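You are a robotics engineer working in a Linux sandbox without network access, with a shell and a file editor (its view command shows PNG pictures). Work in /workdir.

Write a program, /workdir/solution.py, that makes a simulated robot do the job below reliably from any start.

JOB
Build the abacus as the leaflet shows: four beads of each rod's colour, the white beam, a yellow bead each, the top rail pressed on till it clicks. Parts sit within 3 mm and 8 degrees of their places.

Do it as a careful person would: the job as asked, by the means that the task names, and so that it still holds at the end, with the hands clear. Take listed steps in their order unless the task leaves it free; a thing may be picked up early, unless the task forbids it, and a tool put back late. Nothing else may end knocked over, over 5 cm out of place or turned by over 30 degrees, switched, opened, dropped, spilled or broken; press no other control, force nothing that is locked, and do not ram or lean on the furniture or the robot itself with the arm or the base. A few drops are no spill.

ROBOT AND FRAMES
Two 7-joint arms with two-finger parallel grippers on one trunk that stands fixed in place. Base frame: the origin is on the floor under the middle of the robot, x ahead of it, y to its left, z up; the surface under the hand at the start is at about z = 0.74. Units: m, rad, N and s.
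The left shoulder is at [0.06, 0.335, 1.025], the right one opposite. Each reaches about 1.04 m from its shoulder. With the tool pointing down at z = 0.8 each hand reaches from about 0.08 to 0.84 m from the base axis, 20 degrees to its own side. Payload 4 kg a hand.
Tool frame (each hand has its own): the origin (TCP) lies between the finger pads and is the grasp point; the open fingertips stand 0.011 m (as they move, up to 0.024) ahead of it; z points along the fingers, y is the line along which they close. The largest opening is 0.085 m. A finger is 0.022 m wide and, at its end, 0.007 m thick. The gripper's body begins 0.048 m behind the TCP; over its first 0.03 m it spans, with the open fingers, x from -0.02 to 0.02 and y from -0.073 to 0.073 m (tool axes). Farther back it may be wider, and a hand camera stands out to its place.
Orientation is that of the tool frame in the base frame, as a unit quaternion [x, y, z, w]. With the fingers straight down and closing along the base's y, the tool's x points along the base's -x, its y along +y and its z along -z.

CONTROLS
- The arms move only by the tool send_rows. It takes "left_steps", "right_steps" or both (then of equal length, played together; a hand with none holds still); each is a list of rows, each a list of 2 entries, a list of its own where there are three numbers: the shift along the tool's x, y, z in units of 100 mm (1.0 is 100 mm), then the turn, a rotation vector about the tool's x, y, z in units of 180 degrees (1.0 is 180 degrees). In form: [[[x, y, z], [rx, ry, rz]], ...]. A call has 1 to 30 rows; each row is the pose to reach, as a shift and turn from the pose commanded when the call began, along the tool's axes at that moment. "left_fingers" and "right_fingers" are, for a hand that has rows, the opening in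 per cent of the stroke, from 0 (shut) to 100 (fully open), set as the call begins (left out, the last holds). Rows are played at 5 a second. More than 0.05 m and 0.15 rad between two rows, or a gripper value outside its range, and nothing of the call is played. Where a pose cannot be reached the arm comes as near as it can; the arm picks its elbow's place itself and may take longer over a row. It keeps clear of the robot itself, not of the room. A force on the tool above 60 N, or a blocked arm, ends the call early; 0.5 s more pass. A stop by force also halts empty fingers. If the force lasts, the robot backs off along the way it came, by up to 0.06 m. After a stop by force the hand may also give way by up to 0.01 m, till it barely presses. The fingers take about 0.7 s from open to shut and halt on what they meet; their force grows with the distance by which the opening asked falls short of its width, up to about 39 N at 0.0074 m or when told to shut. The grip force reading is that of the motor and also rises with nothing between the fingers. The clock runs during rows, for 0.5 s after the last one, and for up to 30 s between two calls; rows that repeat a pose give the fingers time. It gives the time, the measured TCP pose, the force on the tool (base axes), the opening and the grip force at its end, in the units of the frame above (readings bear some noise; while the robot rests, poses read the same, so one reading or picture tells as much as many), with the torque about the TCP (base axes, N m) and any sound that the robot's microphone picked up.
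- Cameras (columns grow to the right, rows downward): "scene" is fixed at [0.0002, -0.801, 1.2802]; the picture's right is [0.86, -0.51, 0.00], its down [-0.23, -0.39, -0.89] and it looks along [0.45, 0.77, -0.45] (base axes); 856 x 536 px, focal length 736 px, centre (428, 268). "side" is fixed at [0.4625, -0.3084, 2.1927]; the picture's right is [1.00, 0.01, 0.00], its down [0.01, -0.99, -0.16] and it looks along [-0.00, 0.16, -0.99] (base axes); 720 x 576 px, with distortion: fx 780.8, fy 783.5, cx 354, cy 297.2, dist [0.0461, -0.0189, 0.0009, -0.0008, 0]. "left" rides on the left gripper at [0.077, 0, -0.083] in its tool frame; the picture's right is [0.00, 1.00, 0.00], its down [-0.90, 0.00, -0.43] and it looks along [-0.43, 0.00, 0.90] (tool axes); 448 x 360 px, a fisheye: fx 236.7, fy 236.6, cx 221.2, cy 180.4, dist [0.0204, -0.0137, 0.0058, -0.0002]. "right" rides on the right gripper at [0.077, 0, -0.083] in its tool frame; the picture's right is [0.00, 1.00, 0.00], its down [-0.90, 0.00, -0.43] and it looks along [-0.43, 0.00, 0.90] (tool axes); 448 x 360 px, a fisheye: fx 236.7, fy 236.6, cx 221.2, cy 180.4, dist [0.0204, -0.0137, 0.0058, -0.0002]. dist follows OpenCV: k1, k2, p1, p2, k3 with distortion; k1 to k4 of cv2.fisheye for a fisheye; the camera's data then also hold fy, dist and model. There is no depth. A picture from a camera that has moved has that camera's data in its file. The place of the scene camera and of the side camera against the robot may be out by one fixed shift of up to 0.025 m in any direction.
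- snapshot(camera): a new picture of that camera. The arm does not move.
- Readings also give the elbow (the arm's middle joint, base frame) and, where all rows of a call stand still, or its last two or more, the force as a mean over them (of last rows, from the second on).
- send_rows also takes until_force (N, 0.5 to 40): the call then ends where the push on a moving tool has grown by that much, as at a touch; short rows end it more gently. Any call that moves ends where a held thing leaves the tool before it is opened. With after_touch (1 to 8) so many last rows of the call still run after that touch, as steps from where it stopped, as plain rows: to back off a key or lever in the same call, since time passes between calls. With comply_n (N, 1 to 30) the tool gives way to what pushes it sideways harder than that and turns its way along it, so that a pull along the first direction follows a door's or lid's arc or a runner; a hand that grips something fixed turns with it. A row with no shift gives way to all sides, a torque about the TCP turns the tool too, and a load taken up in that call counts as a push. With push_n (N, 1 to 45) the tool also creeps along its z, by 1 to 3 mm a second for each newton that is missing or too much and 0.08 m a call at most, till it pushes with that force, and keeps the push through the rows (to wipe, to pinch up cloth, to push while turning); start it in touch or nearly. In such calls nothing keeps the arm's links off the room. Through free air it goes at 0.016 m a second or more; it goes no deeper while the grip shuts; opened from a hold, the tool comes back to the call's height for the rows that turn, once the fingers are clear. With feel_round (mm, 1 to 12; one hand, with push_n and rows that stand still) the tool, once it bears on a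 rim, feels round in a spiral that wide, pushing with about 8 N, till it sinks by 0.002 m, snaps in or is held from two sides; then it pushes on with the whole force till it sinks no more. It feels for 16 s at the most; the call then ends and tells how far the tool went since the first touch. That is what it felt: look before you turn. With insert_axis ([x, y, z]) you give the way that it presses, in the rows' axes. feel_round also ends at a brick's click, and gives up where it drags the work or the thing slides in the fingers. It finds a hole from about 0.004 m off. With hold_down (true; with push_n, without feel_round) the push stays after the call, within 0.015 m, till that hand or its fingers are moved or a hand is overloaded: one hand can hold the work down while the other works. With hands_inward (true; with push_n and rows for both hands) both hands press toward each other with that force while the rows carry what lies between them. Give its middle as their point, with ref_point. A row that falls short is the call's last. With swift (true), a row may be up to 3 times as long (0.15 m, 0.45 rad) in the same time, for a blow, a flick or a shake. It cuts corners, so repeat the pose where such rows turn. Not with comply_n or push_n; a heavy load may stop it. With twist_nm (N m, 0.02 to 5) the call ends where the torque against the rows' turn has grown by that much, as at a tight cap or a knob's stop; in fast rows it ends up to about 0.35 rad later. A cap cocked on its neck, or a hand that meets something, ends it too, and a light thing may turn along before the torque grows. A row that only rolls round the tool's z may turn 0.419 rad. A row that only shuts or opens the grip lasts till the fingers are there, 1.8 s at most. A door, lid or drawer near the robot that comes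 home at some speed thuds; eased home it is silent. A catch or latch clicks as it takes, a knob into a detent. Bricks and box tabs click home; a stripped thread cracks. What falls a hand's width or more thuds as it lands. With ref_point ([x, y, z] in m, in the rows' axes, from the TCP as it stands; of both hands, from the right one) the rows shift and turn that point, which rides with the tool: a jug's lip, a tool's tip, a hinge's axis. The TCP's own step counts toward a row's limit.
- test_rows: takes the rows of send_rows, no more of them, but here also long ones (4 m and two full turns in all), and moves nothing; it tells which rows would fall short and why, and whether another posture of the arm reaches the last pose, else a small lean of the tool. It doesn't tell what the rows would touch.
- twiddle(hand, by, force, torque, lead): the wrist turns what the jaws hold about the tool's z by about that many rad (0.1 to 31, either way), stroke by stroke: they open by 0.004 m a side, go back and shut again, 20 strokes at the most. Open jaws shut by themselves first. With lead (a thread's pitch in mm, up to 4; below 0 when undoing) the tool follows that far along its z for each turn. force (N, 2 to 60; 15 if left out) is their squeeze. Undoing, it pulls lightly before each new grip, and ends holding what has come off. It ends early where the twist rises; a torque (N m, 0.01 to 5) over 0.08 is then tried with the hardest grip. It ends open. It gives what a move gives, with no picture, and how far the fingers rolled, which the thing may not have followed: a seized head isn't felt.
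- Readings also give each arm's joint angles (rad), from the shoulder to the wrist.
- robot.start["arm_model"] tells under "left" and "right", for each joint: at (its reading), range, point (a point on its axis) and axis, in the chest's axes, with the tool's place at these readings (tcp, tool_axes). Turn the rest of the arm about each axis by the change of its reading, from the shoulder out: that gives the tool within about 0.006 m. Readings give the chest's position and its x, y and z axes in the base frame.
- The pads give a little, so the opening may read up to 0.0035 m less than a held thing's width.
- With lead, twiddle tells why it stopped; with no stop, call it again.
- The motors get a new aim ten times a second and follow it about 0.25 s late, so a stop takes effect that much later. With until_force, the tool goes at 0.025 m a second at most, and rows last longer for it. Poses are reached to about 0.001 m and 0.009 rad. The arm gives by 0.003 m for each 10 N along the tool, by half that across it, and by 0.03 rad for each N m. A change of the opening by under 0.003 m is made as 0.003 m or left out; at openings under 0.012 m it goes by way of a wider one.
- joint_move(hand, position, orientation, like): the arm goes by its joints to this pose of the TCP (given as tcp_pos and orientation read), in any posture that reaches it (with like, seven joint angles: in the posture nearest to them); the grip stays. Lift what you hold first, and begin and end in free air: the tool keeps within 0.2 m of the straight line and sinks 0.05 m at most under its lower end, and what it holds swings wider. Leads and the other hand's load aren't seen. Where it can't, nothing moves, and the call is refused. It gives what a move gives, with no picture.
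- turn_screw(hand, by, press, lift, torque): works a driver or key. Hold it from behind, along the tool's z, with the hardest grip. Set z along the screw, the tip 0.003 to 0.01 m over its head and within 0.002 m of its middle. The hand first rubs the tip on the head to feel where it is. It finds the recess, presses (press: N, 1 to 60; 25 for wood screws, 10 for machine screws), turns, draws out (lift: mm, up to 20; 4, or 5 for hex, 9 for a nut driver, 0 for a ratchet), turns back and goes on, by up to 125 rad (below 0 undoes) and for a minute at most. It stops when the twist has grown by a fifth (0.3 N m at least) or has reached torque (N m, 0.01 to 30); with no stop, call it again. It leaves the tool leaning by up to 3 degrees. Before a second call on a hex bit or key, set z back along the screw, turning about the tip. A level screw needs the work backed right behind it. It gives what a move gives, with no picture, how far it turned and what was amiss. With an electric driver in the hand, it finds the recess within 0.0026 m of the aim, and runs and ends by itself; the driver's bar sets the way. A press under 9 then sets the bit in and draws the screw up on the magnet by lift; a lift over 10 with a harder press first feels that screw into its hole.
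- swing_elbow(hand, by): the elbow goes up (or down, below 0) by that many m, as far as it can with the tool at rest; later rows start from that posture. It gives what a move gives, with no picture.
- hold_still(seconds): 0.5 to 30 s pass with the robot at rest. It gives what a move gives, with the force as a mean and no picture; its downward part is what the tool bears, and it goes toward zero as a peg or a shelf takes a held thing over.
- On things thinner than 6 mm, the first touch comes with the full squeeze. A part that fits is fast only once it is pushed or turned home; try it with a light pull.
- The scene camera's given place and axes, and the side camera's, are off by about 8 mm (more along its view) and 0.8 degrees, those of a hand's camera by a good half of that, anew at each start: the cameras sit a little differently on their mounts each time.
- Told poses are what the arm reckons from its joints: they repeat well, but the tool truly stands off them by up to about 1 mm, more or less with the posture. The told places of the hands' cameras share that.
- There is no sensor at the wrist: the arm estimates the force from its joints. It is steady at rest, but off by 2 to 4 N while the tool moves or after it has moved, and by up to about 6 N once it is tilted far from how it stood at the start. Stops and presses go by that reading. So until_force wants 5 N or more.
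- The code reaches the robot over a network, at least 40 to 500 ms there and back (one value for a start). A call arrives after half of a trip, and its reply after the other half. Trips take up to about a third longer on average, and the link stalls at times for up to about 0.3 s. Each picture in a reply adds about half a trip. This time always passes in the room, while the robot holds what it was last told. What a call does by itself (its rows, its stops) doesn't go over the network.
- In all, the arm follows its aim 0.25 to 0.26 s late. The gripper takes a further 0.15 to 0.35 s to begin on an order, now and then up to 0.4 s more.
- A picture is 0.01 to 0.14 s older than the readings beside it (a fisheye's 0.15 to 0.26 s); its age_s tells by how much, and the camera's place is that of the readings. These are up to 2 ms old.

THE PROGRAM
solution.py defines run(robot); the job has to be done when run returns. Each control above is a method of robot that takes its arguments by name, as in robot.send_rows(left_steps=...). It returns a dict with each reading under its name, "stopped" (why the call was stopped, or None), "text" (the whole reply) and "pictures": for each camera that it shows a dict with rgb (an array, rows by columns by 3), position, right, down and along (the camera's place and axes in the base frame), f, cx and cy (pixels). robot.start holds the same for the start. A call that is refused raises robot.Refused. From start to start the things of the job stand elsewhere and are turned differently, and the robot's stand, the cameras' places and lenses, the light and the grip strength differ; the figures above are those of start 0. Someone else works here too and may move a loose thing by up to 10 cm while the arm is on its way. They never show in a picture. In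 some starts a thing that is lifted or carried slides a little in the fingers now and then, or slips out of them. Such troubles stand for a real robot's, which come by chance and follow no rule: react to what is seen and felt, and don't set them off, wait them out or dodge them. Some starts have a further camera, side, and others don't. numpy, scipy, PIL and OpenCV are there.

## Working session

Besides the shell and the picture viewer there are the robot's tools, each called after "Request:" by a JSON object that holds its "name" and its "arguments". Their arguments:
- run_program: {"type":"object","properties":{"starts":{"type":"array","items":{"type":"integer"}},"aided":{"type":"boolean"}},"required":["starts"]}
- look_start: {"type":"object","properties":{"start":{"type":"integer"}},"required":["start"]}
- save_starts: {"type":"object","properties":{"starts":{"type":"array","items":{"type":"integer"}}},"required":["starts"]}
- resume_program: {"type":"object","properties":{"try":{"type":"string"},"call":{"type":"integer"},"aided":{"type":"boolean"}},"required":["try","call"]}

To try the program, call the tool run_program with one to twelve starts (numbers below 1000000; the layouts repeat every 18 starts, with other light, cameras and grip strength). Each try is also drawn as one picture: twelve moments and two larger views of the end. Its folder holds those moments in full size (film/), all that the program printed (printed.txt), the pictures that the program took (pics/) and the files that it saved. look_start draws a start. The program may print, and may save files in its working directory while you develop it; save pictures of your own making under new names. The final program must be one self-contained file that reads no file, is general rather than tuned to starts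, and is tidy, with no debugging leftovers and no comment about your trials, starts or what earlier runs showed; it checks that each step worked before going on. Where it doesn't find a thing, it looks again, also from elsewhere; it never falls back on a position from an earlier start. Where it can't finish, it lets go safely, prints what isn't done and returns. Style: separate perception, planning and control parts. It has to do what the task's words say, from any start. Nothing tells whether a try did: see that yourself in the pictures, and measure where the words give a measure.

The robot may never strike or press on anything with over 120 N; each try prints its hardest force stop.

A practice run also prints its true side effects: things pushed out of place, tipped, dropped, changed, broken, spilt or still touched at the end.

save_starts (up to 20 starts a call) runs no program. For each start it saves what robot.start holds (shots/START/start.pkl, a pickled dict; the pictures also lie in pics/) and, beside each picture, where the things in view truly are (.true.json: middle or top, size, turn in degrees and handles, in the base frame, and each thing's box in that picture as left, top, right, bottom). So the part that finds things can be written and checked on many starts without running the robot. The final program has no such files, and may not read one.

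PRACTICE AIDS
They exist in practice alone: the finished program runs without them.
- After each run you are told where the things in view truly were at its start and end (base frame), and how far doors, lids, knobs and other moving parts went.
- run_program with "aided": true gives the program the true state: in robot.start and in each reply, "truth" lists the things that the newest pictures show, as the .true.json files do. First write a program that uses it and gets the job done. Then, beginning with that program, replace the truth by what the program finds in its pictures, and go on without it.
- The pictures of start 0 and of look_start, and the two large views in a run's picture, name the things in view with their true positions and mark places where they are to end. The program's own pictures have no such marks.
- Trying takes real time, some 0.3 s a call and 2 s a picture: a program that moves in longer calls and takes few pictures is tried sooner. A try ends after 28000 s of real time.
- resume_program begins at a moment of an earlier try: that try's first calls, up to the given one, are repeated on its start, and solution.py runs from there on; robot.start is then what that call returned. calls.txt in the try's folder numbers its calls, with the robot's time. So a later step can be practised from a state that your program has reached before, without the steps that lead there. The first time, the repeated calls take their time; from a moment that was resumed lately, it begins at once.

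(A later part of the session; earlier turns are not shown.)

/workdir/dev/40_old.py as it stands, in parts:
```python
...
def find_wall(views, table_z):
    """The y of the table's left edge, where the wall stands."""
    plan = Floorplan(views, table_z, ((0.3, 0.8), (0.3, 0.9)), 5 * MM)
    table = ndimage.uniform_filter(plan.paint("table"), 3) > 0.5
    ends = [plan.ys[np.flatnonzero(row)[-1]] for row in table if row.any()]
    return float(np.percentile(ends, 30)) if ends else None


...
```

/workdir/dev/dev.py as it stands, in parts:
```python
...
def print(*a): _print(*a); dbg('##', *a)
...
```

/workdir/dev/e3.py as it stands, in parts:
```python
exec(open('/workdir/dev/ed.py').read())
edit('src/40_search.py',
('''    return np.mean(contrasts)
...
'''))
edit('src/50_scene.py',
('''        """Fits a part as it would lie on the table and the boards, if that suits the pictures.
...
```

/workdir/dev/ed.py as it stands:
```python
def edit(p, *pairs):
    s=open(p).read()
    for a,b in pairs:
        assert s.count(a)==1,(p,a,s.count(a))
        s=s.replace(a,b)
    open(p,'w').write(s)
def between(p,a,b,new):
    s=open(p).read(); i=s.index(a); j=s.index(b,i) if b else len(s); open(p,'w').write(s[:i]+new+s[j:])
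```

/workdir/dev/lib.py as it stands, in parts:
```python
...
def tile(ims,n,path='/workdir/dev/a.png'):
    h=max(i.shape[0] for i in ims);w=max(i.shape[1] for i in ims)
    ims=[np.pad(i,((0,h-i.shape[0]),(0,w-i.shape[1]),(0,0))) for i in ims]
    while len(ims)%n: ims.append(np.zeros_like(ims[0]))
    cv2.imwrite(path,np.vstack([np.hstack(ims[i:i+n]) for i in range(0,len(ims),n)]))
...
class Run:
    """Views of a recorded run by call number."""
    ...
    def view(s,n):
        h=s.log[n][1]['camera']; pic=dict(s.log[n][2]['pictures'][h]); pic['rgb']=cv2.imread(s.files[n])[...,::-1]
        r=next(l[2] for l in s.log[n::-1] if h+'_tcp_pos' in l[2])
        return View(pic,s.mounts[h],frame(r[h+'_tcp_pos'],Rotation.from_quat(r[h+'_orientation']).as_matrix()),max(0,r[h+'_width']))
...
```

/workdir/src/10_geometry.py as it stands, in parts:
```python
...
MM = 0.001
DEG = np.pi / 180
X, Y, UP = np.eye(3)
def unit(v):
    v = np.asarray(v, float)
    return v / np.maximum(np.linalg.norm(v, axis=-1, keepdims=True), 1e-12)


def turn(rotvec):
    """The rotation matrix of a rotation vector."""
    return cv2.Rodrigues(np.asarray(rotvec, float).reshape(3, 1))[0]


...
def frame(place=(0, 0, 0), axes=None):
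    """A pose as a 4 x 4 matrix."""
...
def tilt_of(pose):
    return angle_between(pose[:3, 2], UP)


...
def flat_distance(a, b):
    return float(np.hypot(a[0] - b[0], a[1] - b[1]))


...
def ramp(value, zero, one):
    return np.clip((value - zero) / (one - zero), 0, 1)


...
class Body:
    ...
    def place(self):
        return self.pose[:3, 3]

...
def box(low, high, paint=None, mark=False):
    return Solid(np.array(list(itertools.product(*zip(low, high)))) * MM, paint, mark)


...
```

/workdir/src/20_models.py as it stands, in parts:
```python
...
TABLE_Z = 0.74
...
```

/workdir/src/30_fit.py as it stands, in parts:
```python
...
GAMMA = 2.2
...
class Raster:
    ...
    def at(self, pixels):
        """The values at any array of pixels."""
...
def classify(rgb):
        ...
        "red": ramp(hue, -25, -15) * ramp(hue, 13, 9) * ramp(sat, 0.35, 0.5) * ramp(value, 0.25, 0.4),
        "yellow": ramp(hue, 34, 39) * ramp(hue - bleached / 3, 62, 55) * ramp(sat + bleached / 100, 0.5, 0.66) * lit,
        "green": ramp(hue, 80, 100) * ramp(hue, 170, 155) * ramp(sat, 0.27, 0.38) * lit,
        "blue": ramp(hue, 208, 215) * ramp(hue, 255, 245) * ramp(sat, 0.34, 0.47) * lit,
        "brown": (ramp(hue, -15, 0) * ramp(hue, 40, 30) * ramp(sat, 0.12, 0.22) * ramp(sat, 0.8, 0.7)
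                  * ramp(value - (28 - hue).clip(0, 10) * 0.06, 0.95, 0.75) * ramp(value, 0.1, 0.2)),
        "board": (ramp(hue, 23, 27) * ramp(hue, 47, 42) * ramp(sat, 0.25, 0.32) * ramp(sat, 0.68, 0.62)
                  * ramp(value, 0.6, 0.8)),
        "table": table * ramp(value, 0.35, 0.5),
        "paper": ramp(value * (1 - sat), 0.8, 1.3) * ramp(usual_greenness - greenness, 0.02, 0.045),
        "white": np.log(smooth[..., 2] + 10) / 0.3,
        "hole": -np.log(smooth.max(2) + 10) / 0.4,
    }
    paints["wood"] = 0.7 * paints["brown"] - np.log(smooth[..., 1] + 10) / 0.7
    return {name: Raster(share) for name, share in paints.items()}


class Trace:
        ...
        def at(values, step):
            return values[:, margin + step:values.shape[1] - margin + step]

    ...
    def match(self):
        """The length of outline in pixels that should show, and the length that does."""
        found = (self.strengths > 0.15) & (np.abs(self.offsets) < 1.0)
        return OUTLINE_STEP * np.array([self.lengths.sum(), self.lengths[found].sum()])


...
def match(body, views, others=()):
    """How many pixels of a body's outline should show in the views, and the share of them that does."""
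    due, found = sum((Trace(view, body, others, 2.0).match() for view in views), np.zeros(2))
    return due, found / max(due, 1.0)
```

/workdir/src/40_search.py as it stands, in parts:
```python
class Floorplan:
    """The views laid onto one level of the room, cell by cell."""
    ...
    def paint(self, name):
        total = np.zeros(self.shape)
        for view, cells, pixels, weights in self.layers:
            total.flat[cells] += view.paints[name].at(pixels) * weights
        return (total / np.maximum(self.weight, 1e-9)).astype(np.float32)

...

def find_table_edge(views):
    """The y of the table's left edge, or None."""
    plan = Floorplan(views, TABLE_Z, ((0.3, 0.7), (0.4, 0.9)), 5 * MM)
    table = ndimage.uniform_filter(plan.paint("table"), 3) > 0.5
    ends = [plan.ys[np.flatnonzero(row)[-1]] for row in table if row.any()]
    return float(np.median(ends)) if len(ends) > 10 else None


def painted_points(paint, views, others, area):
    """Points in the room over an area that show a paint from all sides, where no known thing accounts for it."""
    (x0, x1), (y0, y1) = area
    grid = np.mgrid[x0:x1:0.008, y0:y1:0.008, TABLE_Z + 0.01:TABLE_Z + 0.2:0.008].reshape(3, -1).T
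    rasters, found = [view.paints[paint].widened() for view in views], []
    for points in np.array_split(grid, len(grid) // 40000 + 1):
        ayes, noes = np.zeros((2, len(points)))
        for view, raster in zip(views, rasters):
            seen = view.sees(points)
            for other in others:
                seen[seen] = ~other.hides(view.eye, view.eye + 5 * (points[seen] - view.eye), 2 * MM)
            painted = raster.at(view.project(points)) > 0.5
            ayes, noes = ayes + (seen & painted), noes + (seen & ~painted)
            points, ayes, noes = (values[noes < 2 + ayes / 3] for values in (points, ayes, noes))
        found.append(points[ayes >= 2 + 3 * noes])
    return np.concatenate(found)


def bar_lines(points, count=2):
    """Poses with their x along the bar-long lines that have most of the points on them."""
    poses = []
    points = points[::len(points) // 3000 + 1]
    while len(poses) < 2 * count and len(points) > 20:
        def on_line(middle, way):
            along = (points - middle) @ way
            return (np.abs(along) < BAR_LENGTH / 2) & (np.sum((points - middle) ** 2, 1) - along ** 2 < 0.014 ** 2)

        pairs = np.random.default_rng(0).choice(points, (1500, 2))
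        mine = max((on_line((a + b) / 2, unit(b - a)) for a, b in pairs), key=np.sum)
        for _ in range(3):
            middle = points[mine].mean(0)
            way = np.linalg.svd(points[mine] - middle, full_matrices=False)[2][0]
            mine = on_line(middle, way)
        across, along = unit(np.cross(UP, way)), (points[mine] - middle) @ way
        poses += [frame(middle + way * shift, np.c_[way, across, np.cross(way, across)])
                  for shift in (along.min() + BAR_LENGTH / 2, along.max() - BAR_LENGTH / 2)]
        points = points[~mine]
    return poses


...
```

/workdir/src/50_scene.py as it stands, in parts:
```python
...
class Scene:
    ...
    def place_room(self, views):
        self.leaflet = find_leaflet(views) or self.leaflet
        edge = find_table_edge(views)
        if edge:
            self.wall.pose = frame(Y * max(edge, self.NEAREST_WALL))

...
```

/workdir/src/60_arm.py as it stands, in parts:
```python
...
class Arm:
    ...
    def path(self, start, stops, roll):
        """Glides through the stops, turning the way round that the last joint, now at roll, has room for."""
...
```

```bash
cd /workdir && cut -c1-170 /tmp/bash_jobs.1000/89f9a7769c4a/stdout | sed "s/ far .*//" | awk '/as is/{getline; next} {print}'; cat > dev/t81.py <<'EOF'
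"""Where slipped parts came to lie."""
exec(open('/workdir/dev/lib.py').read())
for d in sorted(glob.glob('/workdir/runs/0[12]*')):
    if not os.path.exists(d+'/states.pkl') or 'slipped' not in open(d+'/printed.txt').read() or d.split('/')[-1][:3] in('012','013','018','019','023','024'): continue
    r=Run(os.path.basename(d)); L=r.text.split('\n'); n=0
    for i,l in enumerate(L):
        m=re.match(r'\[(\d+)\] send_rows.* t [\d.]+ (\[[^]]*\])',l)
        if m: n,tcp=int(m.group(1)),np.array(eval(m.group(2)))
        m=re.match(r'## (\w+ \w+).*slipped',l)
        if m:
            name=m.group(1).split(); name=name[1] if name[1] in('beam','rail') else name[0]
            before=r.states[max(k for k in r.states if k<=n)]; ks=[k for k in r.states if k>n]
            old=[p[:3,3] for nm,p in before['loose'] if nm==name]; found=None
            for k in ks[:45]:
                new=[p for nm,p in r.states[k]['loose'] if nm==name and all(np.linalg.norm(p[:3,3]-o)>0.02 for o in old)]
                if new: found=new[0]; break
            print(os.path.basename(d),name,'tcp',tcp.round(2),'base dist',round(flat_distance(tcp,before['base'][:3,3]),2),'lay',found is not None and (found[:3,3].round(3).tolist(),round(flat_distance(found[:3,3],tcp),2),round(tilt_of(found)/DEG),'base dist',round(flat_distance(found[:3,3],before['base'][:3,3]),2)))
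EOF
python dev/t81.py
```

```text
026_start65 1.12,1.12,1.12 FAILS []
    low [(0.68, 'shows_seated beam'), (0.7, 'find_in_hand yellow'), (0.77, 'check_base'), (0.78, 'find_in_hand red')]
     loose 17 worst 2.1 bars ['beam', 'rail'] boards 2 leaflet True wall 0.670 mounts 0.0
026_start65 1.15,1.1,1.0 FAILS []
    low [(0.69, 'find_in_hand yellow'), (0.7, 'find_in_hand red'), (0.75, 'still_there blue'), (0.75, 'still_there yellow')]
     loose 17 worst 7.1 bars ['beam', 'rail'] boards 2 leaflet True wall 0.815 mounts 0.1
026_start54 1.12,1.12,1.12 FAILS []
    low [(0.75, 'find_in_hand red'), (0.76, 'find_in_hand rail'), (0.77, 'still_there blue'), (0.81, 'shows_seated rail')]
     loose 17 worst 1.9 bars ['beam', 'rail'] boards 2 leaflet True wall 0.570 mounts 0.0
026_start54 1,1,1,0.8,3 FAILS []
    low [(0.72, 'still_there blue'), (0.75, 'find_in_hand red'), (0.77, 'find_in_hand rail'), (0.78, 'find_in_hand green')]
     loose 17 worst 2.1 bars ['beam', 'rail'] boards 2 leaflet True wall 0.570 mounts 0.3
020_start24 1.06,1,0.92 FAILS [('still_there blue', 379, 0.0)]
    low [(0.0, 'still_there blue'), (0.52, 'still_there rail'), (0.71, 'still_there red'), (0.72, 'review rail')]
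     loose 17 worst 2.4 bars ['beam', 'rail'] boards 2 leaflet True wall 0.620 mounts 0.0
020_start24 1.15,1.1,1.02 FAILS [('still_there blue', 379, 0.0)]
    low [(0.0, 'still_there blue'), (0.51, 'still_there rail'), (0.72, 'review rail'), (0.72, 'still_there red')]
     loose 17 worst 2.5 bars ['beam', 'rail'] boards 2 leaflet True wall 0.620 mounts 0.0
020_start22 0.94,1,1.08 FAILS []
    low [(0.63, 'shows_seated rail'), (0.71, 'check_base'), (0.77, 'still_there red'), (0.79, 'find_in_hand red')]
     loose 17 worst 1.3 bars ['beam', 'rail'] boards 2 leaflet True wall 0.550 mounts 0.0
020_start33 1.12,1.12,1.12 FAILS []
    low [(0.73, 'find_in_hand rail'), (0.79, 'still_there green'), (0.79, 'still_there red'), (0.8, 'find_in_hand yellow')]
     loose 17 worst 2.7 bars ['beam', 'rail'] boards 2 leaflet True wall 0.665 mounts 0.0
020_start33 1.08,1.12,1.2 FAILS []
    low [(0.74, 'find_in_hand rail'), (0.74, 'find_in_hand yellow'), (0.74, 'still_there yellow'), (0.77, 'still_there green')]
     loose 17 worst 2.7 bars ['beam', 'rail'] boards 2 leaflet True wall 0.625 mounts 0.0
020_start23 1.05,1,0.93 FAILS []
    low [(0.56, 'shows_seated rail'), (0.65, 'shows_seated beam'), (0.74, 'find_in_hand red'), (0.76, 'still_there yellow')]
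     loose 17 worst 1.6 bars ['beam', 'rail'] boards 2 leaflet True wall 0.570 mounts 0.0
020_start23 0.8,0.75,0.7 FAILS []
    low [(0.55, 'shows_seated rail'), (0.61, 'shows_seated beam'), (0.66, 'still_there yellow'), (0.73, 'find_in_hand red')]
     loose 17 worst 1.6 bars ['beam', 'rail'] boards 2 leaflet True wall 0.565 mounts 0.0
026_start60 0.94,1,1.0 FAILS []
    low [(0.54, 'shows_seated beam'), (0.59, 'still_there yellow'), (0.63, 'still_there red'), (0.64, 'still_there rail')]
     loose 17 worst 4.1 bars ['beam', 'rail'] boards 2 leaflet True wall 0.615 mounts 0.0
026_start60 0.94,1,1.08 FAILS []
    low [(0.53, 'shows_seated beam'), (0.57, 'still_there yellow'), (0.59, 'check_base'), (0.63, 'find_in_hand red')]
     loose 17 worst 4.1 bars ['beam', 'rail'] boards 2 leaflet True wall 0.615 mounts 0.0
021_start26 0.85,0.85,0.85,0.7,3 FAILS []
    low [(0.51, 'still_there rail'), (0.55, 'still_there green'), (0.57, 'check_base'), (0.61, 'find_in_hand green')]
     loose 17 worst 4.3 bars ['beam', 'rail'] boards 2 leaflet True wall 0.620 mounts 0.2
011_start1 green tcp [ 0.62 -0.38  0.96] base dist 0.35 lay ([0.625, -0.252, 0.757], 0.13, 0, 'base dist', 0.22)
011_start4 beam tcp [ 0.7  -0.28  0.95] base dist 0.27 lay False
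011_start4 rail tcp [ 0.6  -0.15  0.96] base dist 0.11 lay False
014_start7 green tcp [ 0.77 -0.27  0.96] base dist 0.32 lay ([0.897, -0.255, 0.749], 0.13, 0, 'base dist', 0.41)
016_start16 yellow tcp [0.59 0.05 0.95] base dist 0.16 lay ([0.601, 0.094, 0.757], 0.05, 0, 'base dist', 0.2)
020_start24 rail tcp [ 0.76 -0.36  0.97] base dist 0.43 lay ([0.744, -0.295, 0.761], 0.07, 90, 'base dist', 0.37)
020_start33 yellow tcp [0.56 0.21 0.96] base dist 0.14 lay ([0.867, 0.433, 0.749], 0.38, 0, 'base dist', 0.49)
021_start30 blue tcp [ 0.53 -0.08  0.95] base dist 0.0 lay ([0.437, 0.35, 0.749], 0.44, 0, 'base dist', 0.44)
022_start40 blue tcp [0.64 0.08 0.95] base dist 0.15 lay False
022_start42 green tcp [0.63 0.02 0.95] base dist 0.05 lay ([0.334, 0.265, 0.749], 0.38, 0, 'base dist', 0.34)
022_start42 rail tcp [ 0.54 -0.1   0.96] base dist 0.15 lay ([0.594, -0.195, 0.757], 0.11, 180, 'base dist', 0.23)
026_start56 green tcp [0.56 0.01 0.95] base dist 0.04 lay False
026_start58 red tcp [ 0.6  -0.11  0.88] base dist 0.08 lay ([0.711, -0.18, 0.757], 0.13, 0, 'base dist', 0.2)
026_start59 green tcp [ 0.43 -0.37  0.82] base dist 0.41 lay ([0.329, -0.364, 0.749], 0.1, 0, 'base dist', 0.45)
```

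```bash
cd /workdir && cat > dev/t82.py <<'EOF'
import glob,pickle,collections,re,numpy as np
W=collections.defaultdict(list)
for d in sorted(glob.glob('/workdir/runs/0[12]*')):
    try: st=pickle.load(open(d+'/states.pkl','rb'))
    except Exception: continue
    if d.split('/')[-1][:3] in('012','013','018','019','023','024') or not st: continue
    s=int(d.split('start')[1]); ey=max(float(x) for x in re.findall(r'left .* ey ([-\d.]+)',open(d+'/debug.txt').read()))
    W[s%18].append(f"{st[max(st)]['wall'][1,3]:.3f}({ey:.2f})")
for k in sorted(W): print(k,*W[k])
EOF
python dev/t82.py; cat > dev/t83.py <<'EOF'
exec(open('/workdir/dev/lib.py').read())
_read=cv2.imread; G=[1.0]
cv2.imread=lambda f:(_read(f)*np.array(G[0])[::-1]).clip(0,255).round().astype('uint8')
ims=[]
for name,g in (('026_start65',(1,1,1)),('026_start65',(1.15,1.1,1.0)),('020_start33',(1.08,1.12,1.2)),('020_start22',(0.94,1,1.08))):
    r=Run(name); G[0]=g; views=[r.view(n) for n in r.snaps[:20]]
    plan = Floorplan(views, TABLE_Z, ((0.3, 0.7), (0.4, 0.9)), 5 * MM)
    rgb=np.zeros(plan.shape+(3,))
    for v,cells,px,w in plan.layers: rgb.reshape(-1,3)[cells]+=255*v.light.at(px)**(1/GAMMA)*w[:,None]
    rgb/=np.maximum(plan.weight,1e-9)[...,None]
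    ims.append(cv2.resize(np.vstack([rgb[...,::-1],np.dstack([plan.paint('table')*255]*3)]).clip(0,255).astype('uint8'),None,fx=2.5,fy=2.5))
tile(ims,4)
EOF
python dev/t83.py
```

```text
0 0.570(0.35) 0.570(0.39) 0.565(0.35) 0.570(0.37)
1 0.565(0.35) 0.570(0.38) 0.565(0.39) 0.565(0.37)
2 0.615(0.36) 0.620(0.37) 0.615(0.36) 0.615(0.35)
3 0.565(0.40) 0.565(0.42) 0.565(0.43) 0.565(0.44)
4 0.570(0.38) 0.555(0.41) 0.570(0.39) 0.565(0.43)
5 0.565(0.37) 0.565(0.35) 0.565(0.34) 0.565(0.35)
6 0.615(0.44) 0.615(0.43) 0.615(0.43) 0.615(0.44)
7 0.570(0.40) 0.570(0.33) 0.570(0.36) 0.565(0.40)
8 0.615(0.42) 0.620(0.42) 0.615(0.39) 0.620(0.38)
9 0.550(0.47) 0.550(0.40) 0.615(0.41) 0.615(0.41)
10 0.670(0.46) 0.665(0.44) 0.665(0.46)
11 0.670(0.46) 0.665(0.45) 0.670(0.46)
12 0.565(0.35) 0.570(0.35)
13 0.670(0.45) 0.665(0.40)
14 0.565(0.39) 0.565(0.39)
15 0.665(0.40) 0.665(0.42)
16 0.550(0.36) 0.550(0.37)
17 0.620(0.43) 0.620(0.49) 0.615(0.38) 0.615(0.37)
```

View /workdir/dev/a.png

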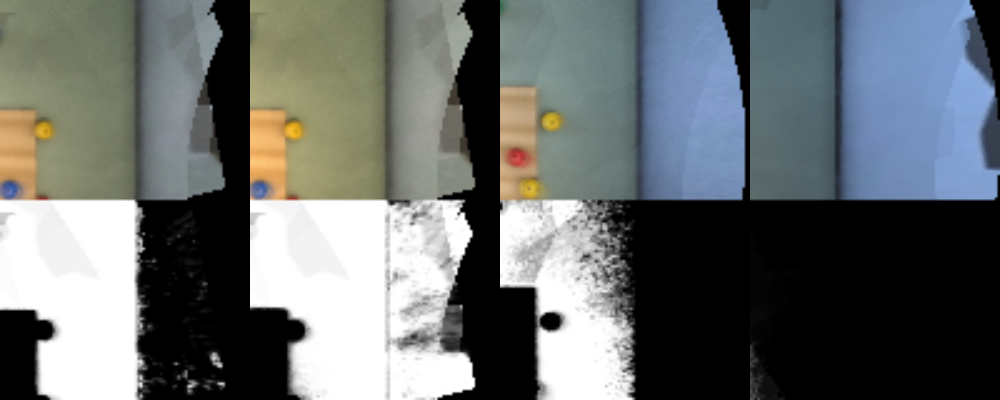

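```bash
cd /workdir && python - <<'EOF'
import sys; sys.path.insert(0,'dev'); from ed import *
edit('src/30_fit.py',('''        "table": table * ramp(value, 0.35, 0.5),
''','''        "wall": np.log((smooth[..., 2] + 5) / (smooth[..., 1] + 5)) / 0.25,
'''))
between('src/40_search.py','def find_table_edge','def painted_points','''def find_wall(views):
    """The y at which the table ends at the bluer wall on its left, or None."""
    plan = Floorplan(views, TABLE_Z, ((0.3, 0.6), (0.5, 0.8)), 5 * MM)
    blueness = np.median(plan.paint("wall"), axis=0)
    rise = blueness[3:] - blueness[:-3]
    return plan.ys[rise.argmax() + 1] if rise.max() > 0.3 else None


''')
edit('src/50_scene.py',('edge = find_table_edge(views)','edge = find_wall(views)'))
EOF
grep -n "ndimage\|find_table_edge\|\"table\"" src/*.py; sed -n '/^def find_wall/,/^def painted/p' src/40_search.py
cat > dev/t84.py <<'EOF'
exec(open('/workdir/dev/lib.py').read())
import collections
_read=cv2.imread; G=[1.0]
cv2.imread=lambda f:(_read(f)*np.array(G[0])[::-1]).clip(0,255).round().astype('uint8')
W=collections.defaultdict(list)
for d in sorted(glob.glob('/workdir/runs/02[01256]*')):
    if not os.path.exists(d+'/states.pkl'): continue
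    r=Run(os.path.basename(d)); out=[]
    for g in ((1,1,1),(1.15,1.1,1.0),(0.8,0.85,0.93)):
        G[0]=g; out.append(find_wall([r.view(n) for n in r.snaps[:20] if r.log[n][1]['camera']=='left']) or 0)
    W[int(d.split('start')[1])%18].append('/'.join(f'{x*1000:.0f}' for x in out))
for k in sorted(W): print(k,*W[k],end='; ')
EOF
python dev/t84.py
```

```text
src/10_geometry.py:14:from scipy import ndimage
src/50_scene.py:48:        self.table = Body("table", TABLE, frame(UP * TABLE_Z))
def find_wall(views):
    """The y at which the table ends at the bluer wall on its left, or None."""
    plan = Floorplan(views, TABLE_Z, ((0.3, 0.6), (0.5, 0.8)), 5 * MM)
    blueness = np.median(plan.paint("wall"), axis=0)
    rise = blueness[3:] - blueness[:-3]
    return plan.ys[rise.argmax() + 1] if rise.max() > 0.3 else None


def painted_points(paint, views, others, area):
0 570/570/570 570/570/570 570/570/570; 1 570/570/570 565/565/570 565/570/570; 2 620/620/620 620/620/620 620/620/620; 3 570/570/570 570/570/570 570/570/570; 4 570/570/570 570/570/570 565/565/565; 5 570/565/565 565/565/570 570/570/570; 6 620/620/620 615/615/615 620/620/620; 7 570/570/570 570/570/570; 8 620/620/620 615/615/615 620/620/620; 9 620/620/620 615/615/615; 10 670/665/670 665/665/665; 11 665/665/665 665/665/665; 12 570/570/570; 13 665/665/665; 14 570/570/570; 15 670/670/670 665/665/665; 16 520/520/520; 17 615/615/615 615/615/615; 
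```

```bash
cd /workdir && sed -i '/^from scipy import ndimage/d' src/10_geometry.py && grep -n "WALL\b\|WALL " src/*.py | head; cat > dev/t85.py <<'EOF'
exec(open('/workdir/dev/lib.py').read())
r=Run('022_start34'); views=[r.view(n) for n in r.snaps[:20]]
plan = Floorplan(views, TABLE_Z, ((0.2, 0.9), (0.3, 0.8)), 2 * MM)
rgb=np.zeros(plan.shape+(3,))
for v,cells,px,w in plan.layers: rgb.reshape(-1,3)[cells]+=255*v.light.at(px)**(1/GAMMA)*w[:,None]
rgb/=np.maximum(plan.weight,1e-9)[...,None]
im=rgb[...,::-1].clip(0,255).astype('uint8').copy()
for y in (0.4,0.5,0.55,0.6): cv2.line(im,(int((y-0.3)/0.002),0),(int((y-0.3)/0.002),15),(0,0,255))
sc=cv2.imread(sorted(glob.glob(r.dir+'/pics/000_scene.png'))[0])
tile([im,cv2.resize(sc,None,fx=.65,fy=.65)],2)
ys=[(float(m.group(2)),m.group(1)) for m in re.finditer(r'\[(\d+)\] send_rows left.*? t [\d.]+ \[[-\d.]+, ([-\d.]+)',r.text)]; print(sorted(ys)[-4:])
EOF
python dev/t85.py
```

```text
src/20_models.py:37:WALL = [box((-500, 0, 0), (1500, 100, 2500))]
src/50_scene.py:45:    NEAREST_WALL = 0.55
src/50_scene.py:49:        self.wall = Body("wall", WALL, frame(Y * self.NEAREST_WALL))
src/50_scene.py:87:            self.wall.pose = frame(Y * max(edge, self.NEAREST_WALL))
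[(0.3601, '48'), (0.3602, '18'), (0.3604, '188'), (0.3607, '327')]
```

View /workdir/dev/a.png

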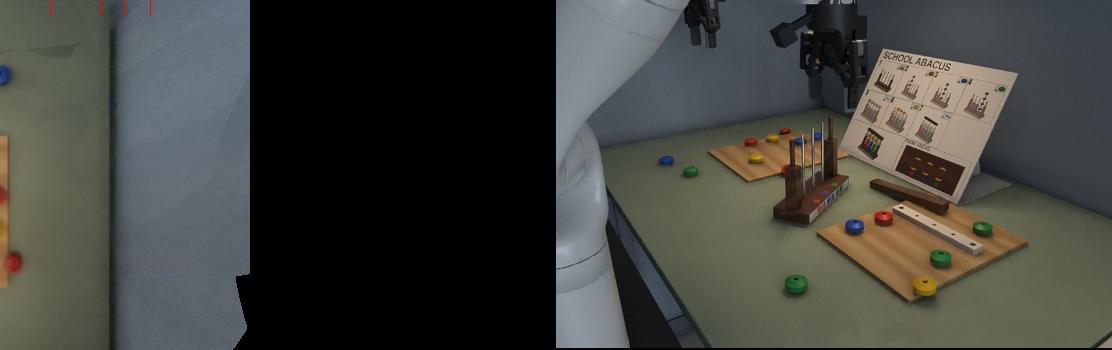

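```bash
cd /workdir && python - <<'EOF'
import sys; sys.path.insert(0,'dev'); from ed import *
edit('src/40_search.py',('((0.3, 0.6), (0.5, 0.8))','((0.3, 0.6), (0.46, 0.8))'),('np.median(plan.paint("wall"), axis=0)','np.percentile(plan.paint("wall"), 70, axis=0)'))
edit('src/50_scene.py',('''    NEAREST_WALL = 0.55

''',''),('frame(Y * self.NEAREST_WALL))\n        self.base','frame(Y * WALL_GUESS))\n        self.base'),
('''        edge = find_wall(views)
        if edge:
            self.wall.pose = frame(Y * max(edge, self.NEAREST_WALL))
''','''        self.wall.pose = frame(Y * (find_wall(views) or self.wall.place[1]))
'''))
EOF
sed -n 1,105p src/20_models.py; grep -n "NEAREST_WALL\|wall" dev/t60.py dev/t61.py | head
```

```text
# The robot's hand, in its tool frame. Solids are given in mm.

STROKE = 0.085
FINGERS_DOWN = np.diag([-1.0, 1.0, -1.0])
PALM = box((-20, -35, -90), (20, 35, -60))
HAND_BACK = [box((-20, -35, -78), (20, 35, -48)), lathe(0, 0, [(41, -140), (41, -95), (36, -78)], sides=12),
             lathe(0, 0, [(47, -360), (47, -140)], sides=12), box((35, -18, -122), (107, 18, -75)),
             box((30, -47, -182), (93, 47, -146)), box((-63, -22, -128), (-35, 22, -87))]


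def fingertip(opening):
    """How far the fingertips stand ahead of the tool's origin at that opening."""
    return np.sqrt(0.0575 ** 2 - (opening / 2 - 0.0066) ** 2) - 0.033


@functools.lru_cache(maxsize=64)
def finger_solids(opening):
    half, tip = opening / 2 / MM, fingertip(opening) / MM
    pad = (11, half, tip), (11, half + 7, tip), (11, half, tip - 38), (11, half + 14, tip - 38)
    links = ((20, half + 1, tip - 39), (20, half + 13, tip - 39), (14, half + 31, tip - 46),
             (20, 6, -76), (15, 70, -72), (15, 70, -90))
    return [Solid(np.array([(face * x, side * y, z) for x, y, z in profile for face in (-1, 1)]) * MM)
            for profile in (pad, links) for side in (-1, 1)]


def hand_solids(opening):
    return finger_solids(round(opening, 4)) + HAND_BACK


# The room and the kit. A loose part's origin is its middle; that of the other things is on the table.

TABLE_Z = 0.74
TABLE_AREA = (0.16, 1.08), (-0.7, 0.7)
TABLE = [box((0, -1500, -100), (1500, 1500, 0))]
WALL = [box((-500, 0, 0), (1500, 100, 2500))]
BOARD_THICKNESS = 8 * MM
BOARD = [box((-150, -125, 2), (150, 125, 8), "board")]
LEAFLET_LEAN = 31 * DEG
LEAFLET = [box((0, -210, 0), (2, 210, 297), "white"),
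           Solid(np.array([(x, y, z) for x, z in ((3, 3), (3, 280), (140, 85)) for y in (-127, 127)]) * MM)]
LEAFLET_FOOT = [box((0, -210, 0), (190, 210, 4))]

PLATE_TOP, POST_TOP, ROD_TOP, RAIL_TOP = 25.5 * MM, 114 * MM, 167 * MM, 175 * MM
RODS, DOWELS, DOT_SIDE = (-45, 0, 45), (-88, 88), -29
ROD_COLOURS = ("red", "blue", "green")
BEAD_COLOURS = ROD_COLOURS + ("yellow",)
BEADS_PER_ROD = 4
BAR_LENGTH = 202 * MM

Kind = namedtuple("Kind", "solids width height")
KINDS = {colour: Kind([lathe(0, 0, [(9, -9), (18, -4), (18, 4), (9, 9)], colour), spot(0, 0, 4, 18, "edge"),
                       spot(0, 0, 7.4, 3.5, "hole"), spot(0, 0, -7.4, 3.5, "hole")], 36 * MM, 18 * MM)
         for colour in BEAD_COLOURS}
BEAD_RINGS = [spot(0, 0, z, radius, "edge") for radius, z in ((18, 4), (9, 9), (4.9, 9), (3.5, 7.4))]
KINDS["beam"] = Kind([box((-101, -13, -6), (101, 13, 5.9)), box((-101, -13, 5.9), (101, 13, 6), "white")]
                     + [spot(x, 0, 6, 3.5 if x in RODS else 5.5, "hole") for x in RODS + DOWELS], 26 * MM, 12 * MM)
KINDS["rail"] = Kind([mirrored([(101, 12.8, 7.3), (99.5, 12.8, 8.8)], "wood")]
                     + [box((-99.5, -12.8, z), (99.5, 12.8, z + 0.02), "edge", mark=True) for z in (8.8, -8.82)],
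                     26 * MM, 18 * MM)
SIDES = [frame(axes=turn(X * quarters * np.pi / 2)) for quarters in range(4)]


def part(name, pose):
    return Body(name, KINDS[name].solids, pose)


def is_bead(name):
    return name in BEAD_COLOURS


def side_facing(name, pose, direction=UP):
    """Which of a bar's four SIDES, counted from its top, faces that way; a bead is taken to have a top only."""
    return 0 if is_bead(name) else int(np.argmax([(pose @ side)[:3, 2] @ direction for side in SIDES]))


def section(name, side):
    """A part's width and height with that side up."""
    kind = KINDS[name]
    return (kind.height, kind.width) if side % 2 else (kind.width, kind.height)


def base_solids(dots=()):
    solids = [box((-104.8, -39.8, 3), (104.8, 39.8, 25), "wood")]
    for x in DOWELS:
        solids += [box((x - 10.7, -12.7, 25), (x + 10.7, 12.7, 113.8), "wood"),
                   lathe(x, 0, [(5, 113.8), (5, 166), (3.5, 168)], "wood", 20)]
    solids += [lathe(x, 0, [(3, 25), (3, 164.5), (2, 166.5)], "edge", 16) for x in RODS]
    return solids + [spot(x, DOT_SIDE, 25, 6.7, colour) for x, colour in zip(RODS, dots)]


Step = namedtuple("Step", "name seat title")


def leaflet_steps(dots):
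    """The parts in the leaflet's order, each with its seat in the base's frame."""
    bead, beam, rail = (KINDS[name].height for name in ("yellow", "beam", "rail"))
    rods = {colour: RODS[dots.index(colour)] * MM for colour in ROD_COLOURS}
    steps = [Step(colour, frame((x, 0, PLATE_TOP + (level + 0.5) * bead)), f"{colour} bead {level + 1}")
             for colour, x in rods.items() for level in range(BEADS_PER_ROD)]
    steps.append(Step("beam", frame((0, 0, POST_TOP + beam / 2)), "white beam"))
    steps += [Step("yellow", frame((x, 0, POST_TOP + beam + bead / 2)), f"yellow bead on the {colour} rod")
              for colour, x in rods.items()]
    return steps + [Step("rail", frame((0, 0, RAIL_TOP - rail / 2)), "top rail")]
dev/t60.py:6:    sc.dots=ROD_COLOURS; sc.wall.pose=frame(Y*max(0.55,0.57+oy))
dev/t61.py:20:        if clearance(body.bulk,[body.pose],sc.obstacles())[0]>0.0005 and 0.18<body.place[0]<1.05 and abs(body.place[1])<sc.wall.place[1]: break
```

```bash
cd /workdir && python - <<'EOF'
import sys; sys.path.insert(0,'dev'); from ed import *
edit('src/20_models.py',('WALL = [box((-500, 0, 0), (1500, 100, 2500))]\n','WALL = [box((-500, 0, 0), (1500, 100, 2500))]\nWALL_GUESS = 0.52\n'))
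edit('src/40_search.py',('''        across, along = unit(np.cross(UP, way)), (points[mine] - middle) @ way
        poses += [frame(middle + way * shift, np.c_[way, across, np.cross(way, across)])
''','''        axes = turn(UP * np.arctan2(way[1], way[0])) @ turn(Y * np.arctan2(-way[2], np.hypot(*way[:2])))
        along = (points[mine] - middle) @ way
        poses += [frame(middle + way * shift, axes)
'''))
edit('dev/t60.py',('max(0.55,0.57+oy)','(0.57+oy)'))
EOF
python - <<'EOF'
exec(open('/workdir/dev/lib.py').read())
pts=np.outer(np.linspace(-.1,.1,60),unit([-1,2,.7]))+[.5,0,.8]; print(bar_lines(pts)[0][:3,:3].T, unit([-1,2,.7]))
print(bar_lines(np.outer(np.linspace(-.1,.1,60),UP))[0][:3,:3].T)
EOF
(python dev/t60.py 'range(200,208)' > dev/o1.txt 2>&1 &); python dev/t84.py; echo; python dev/t76.py | cut -c1-200; sleep 240; tail -n 10 dev/o1.txt | cut -c1-200
```

```text
[[-0.43  0.85  0.3 ]
 [-0.89 -0.45  0.  ]
 [ 0.13 -0.27  0.95]] [-0.43  0.85  0.3 ]
[[-0.  0.  1.]
 [-0. -1.  0.]
 [ 1. -0.  0.]]
0 570/570/570 570/570/570 570/570/570; 1 570/565/570 570/565/570 565/565/570; 2 620/620/620 620/620/620 620/620/620; 3 570/570/570 570/570/570 570/570/570; 4 570/570/570 570/570/570 565/565/570; 5 565/565/565 565/565/565 570/570/570; 6 620/620/620 615/615/615 620/620/620; 7 570/565/570 565/565/565; 8 620/620/620 615/615/620 620/620/620; 9 620/620/620 615/615/615; 10 670/670/670 665/665/665; 11 665/665/665 665/665/665; 12 570/570/570; 13 665/665/665; 14 570/570/570; 15 670/670/670 665/665/665; 16 520/520/520; 17 615/615/615 615/615/615; 
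beam yes 49 passed 49 max dist/angle 2.6 0.4
    0.47/0.3/0.1@22:250 0.48/0.2/0.0@61:262 0.48/0.4/0.1@54:252 0.48/0.5/0.0@20:250 0.5/0.7/0.1@21:251 0.51/0.2/0.2@58:270 0.51/0.3/0.1@26:276 0.51/0.7/0.1@32:248 0.52/0.6/0.3@35:253 0.53/0.3/0.2@40:2
beam no 40 passed 0 max dist/angle 1.5 0.3
    0.19/1.3/0.1@21:235 0.2/0.2/0.1@37:236 0.2/0.8/0.1@39:245 0.2/1.4/0.1@63:231 0.23/1.2/0.1@19:234
rail yes 39 passed 39 max dist/angle 2.1 0.7
    0.74/1.4/0.2@31:311 0.75/1.4/0.6@58:341 0.8/0.9/0.5@35:323 0.81/1.8/0.1@22:320 0.84/0.4/0.5@25:328 0.84/1.3/0.5@19:325 0.84/1.4/0.3@62:318 0.84/2.1/0.4@55:322 0.85/1.0/0.6@51:321 0.85/1.1/0.2@24:4
rail no 39 passed 0 max dist/angle 0.7 0.2
    0.13/0.1/0.1@54:301 0.13/0.4/0.0@51:297 0.14/0.1/0.2@27:298 0.16/0.2/0.1@64:302 0.21/0.3/0.1@31:290
200 OK base 0.58 0.03 10 82s {'row': 1345, 'unwind': 2} 
201 OK base 0.59 0.07 -126 50s {'row': 1283, 'unwind': 2} 
202 OK base 0.55 -0.04 23 57s {'row': 1238, 'unwind': 3} 
203 OK base 0.55 0.06 43 77s {'row': 1338, 'unwind': 4} 
204 OK base 0.55 -0.01 -159 62s {'row': 1285, 'unwind': 3} 
```

```bash
cd /workdir && cat dev/o1.txt | tail -20 && wc -l src/*.py && cat dev/build.sh && ls runs | tail -30
```

```text
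200 OK base 0.58 0.03 10 82s {'row': 1345, 'unwind': 2} 
201 OK base 0.59 0.07 -126 50s {'row': 1283, 'unwind': 2} 
202 OK base 0.55 -0.04 23 57s {'row': 1238, 'unwind': 3} 
203 OK base 0.55 0.06 43 77s {'row': 1338, 'unwind': 4} 
204 OK base 0.55 -0.01 -159 62s {'row': 1285, 'unwind': 3} 
   236 src/10_geometry.py
   106 src/20_models.py
   260 src/30_fit.py
   313 src/40_search.py
   179 src/50_scene.py
   118 src/60_arm.py
   346 src/70_plan.py
   510 src/80_control.py
  2068 total
#!/bin/sh
cd /workdir; cat src/[1-8]*.py > solution.py
for f in "$@"; do cat dev/$f.py >> solution.py; done
python -c "import ast;ast.parse(open('solution.py').read())"; wc -l solution.py
022_start38
022_start39
022_start40
022_start42
023_start42
024_start36
025_start41
025_start43
025_start44
025_start45
025_start46
025_start47
025_start48
025_start49
025_start50
025_start51
025_start52
025_start53
026_start54
026_start55
026_start56
026_start57
026_start58
026_start59
026_start60
026_start61
026_start62
026_start63
026_start64
026_start65
```

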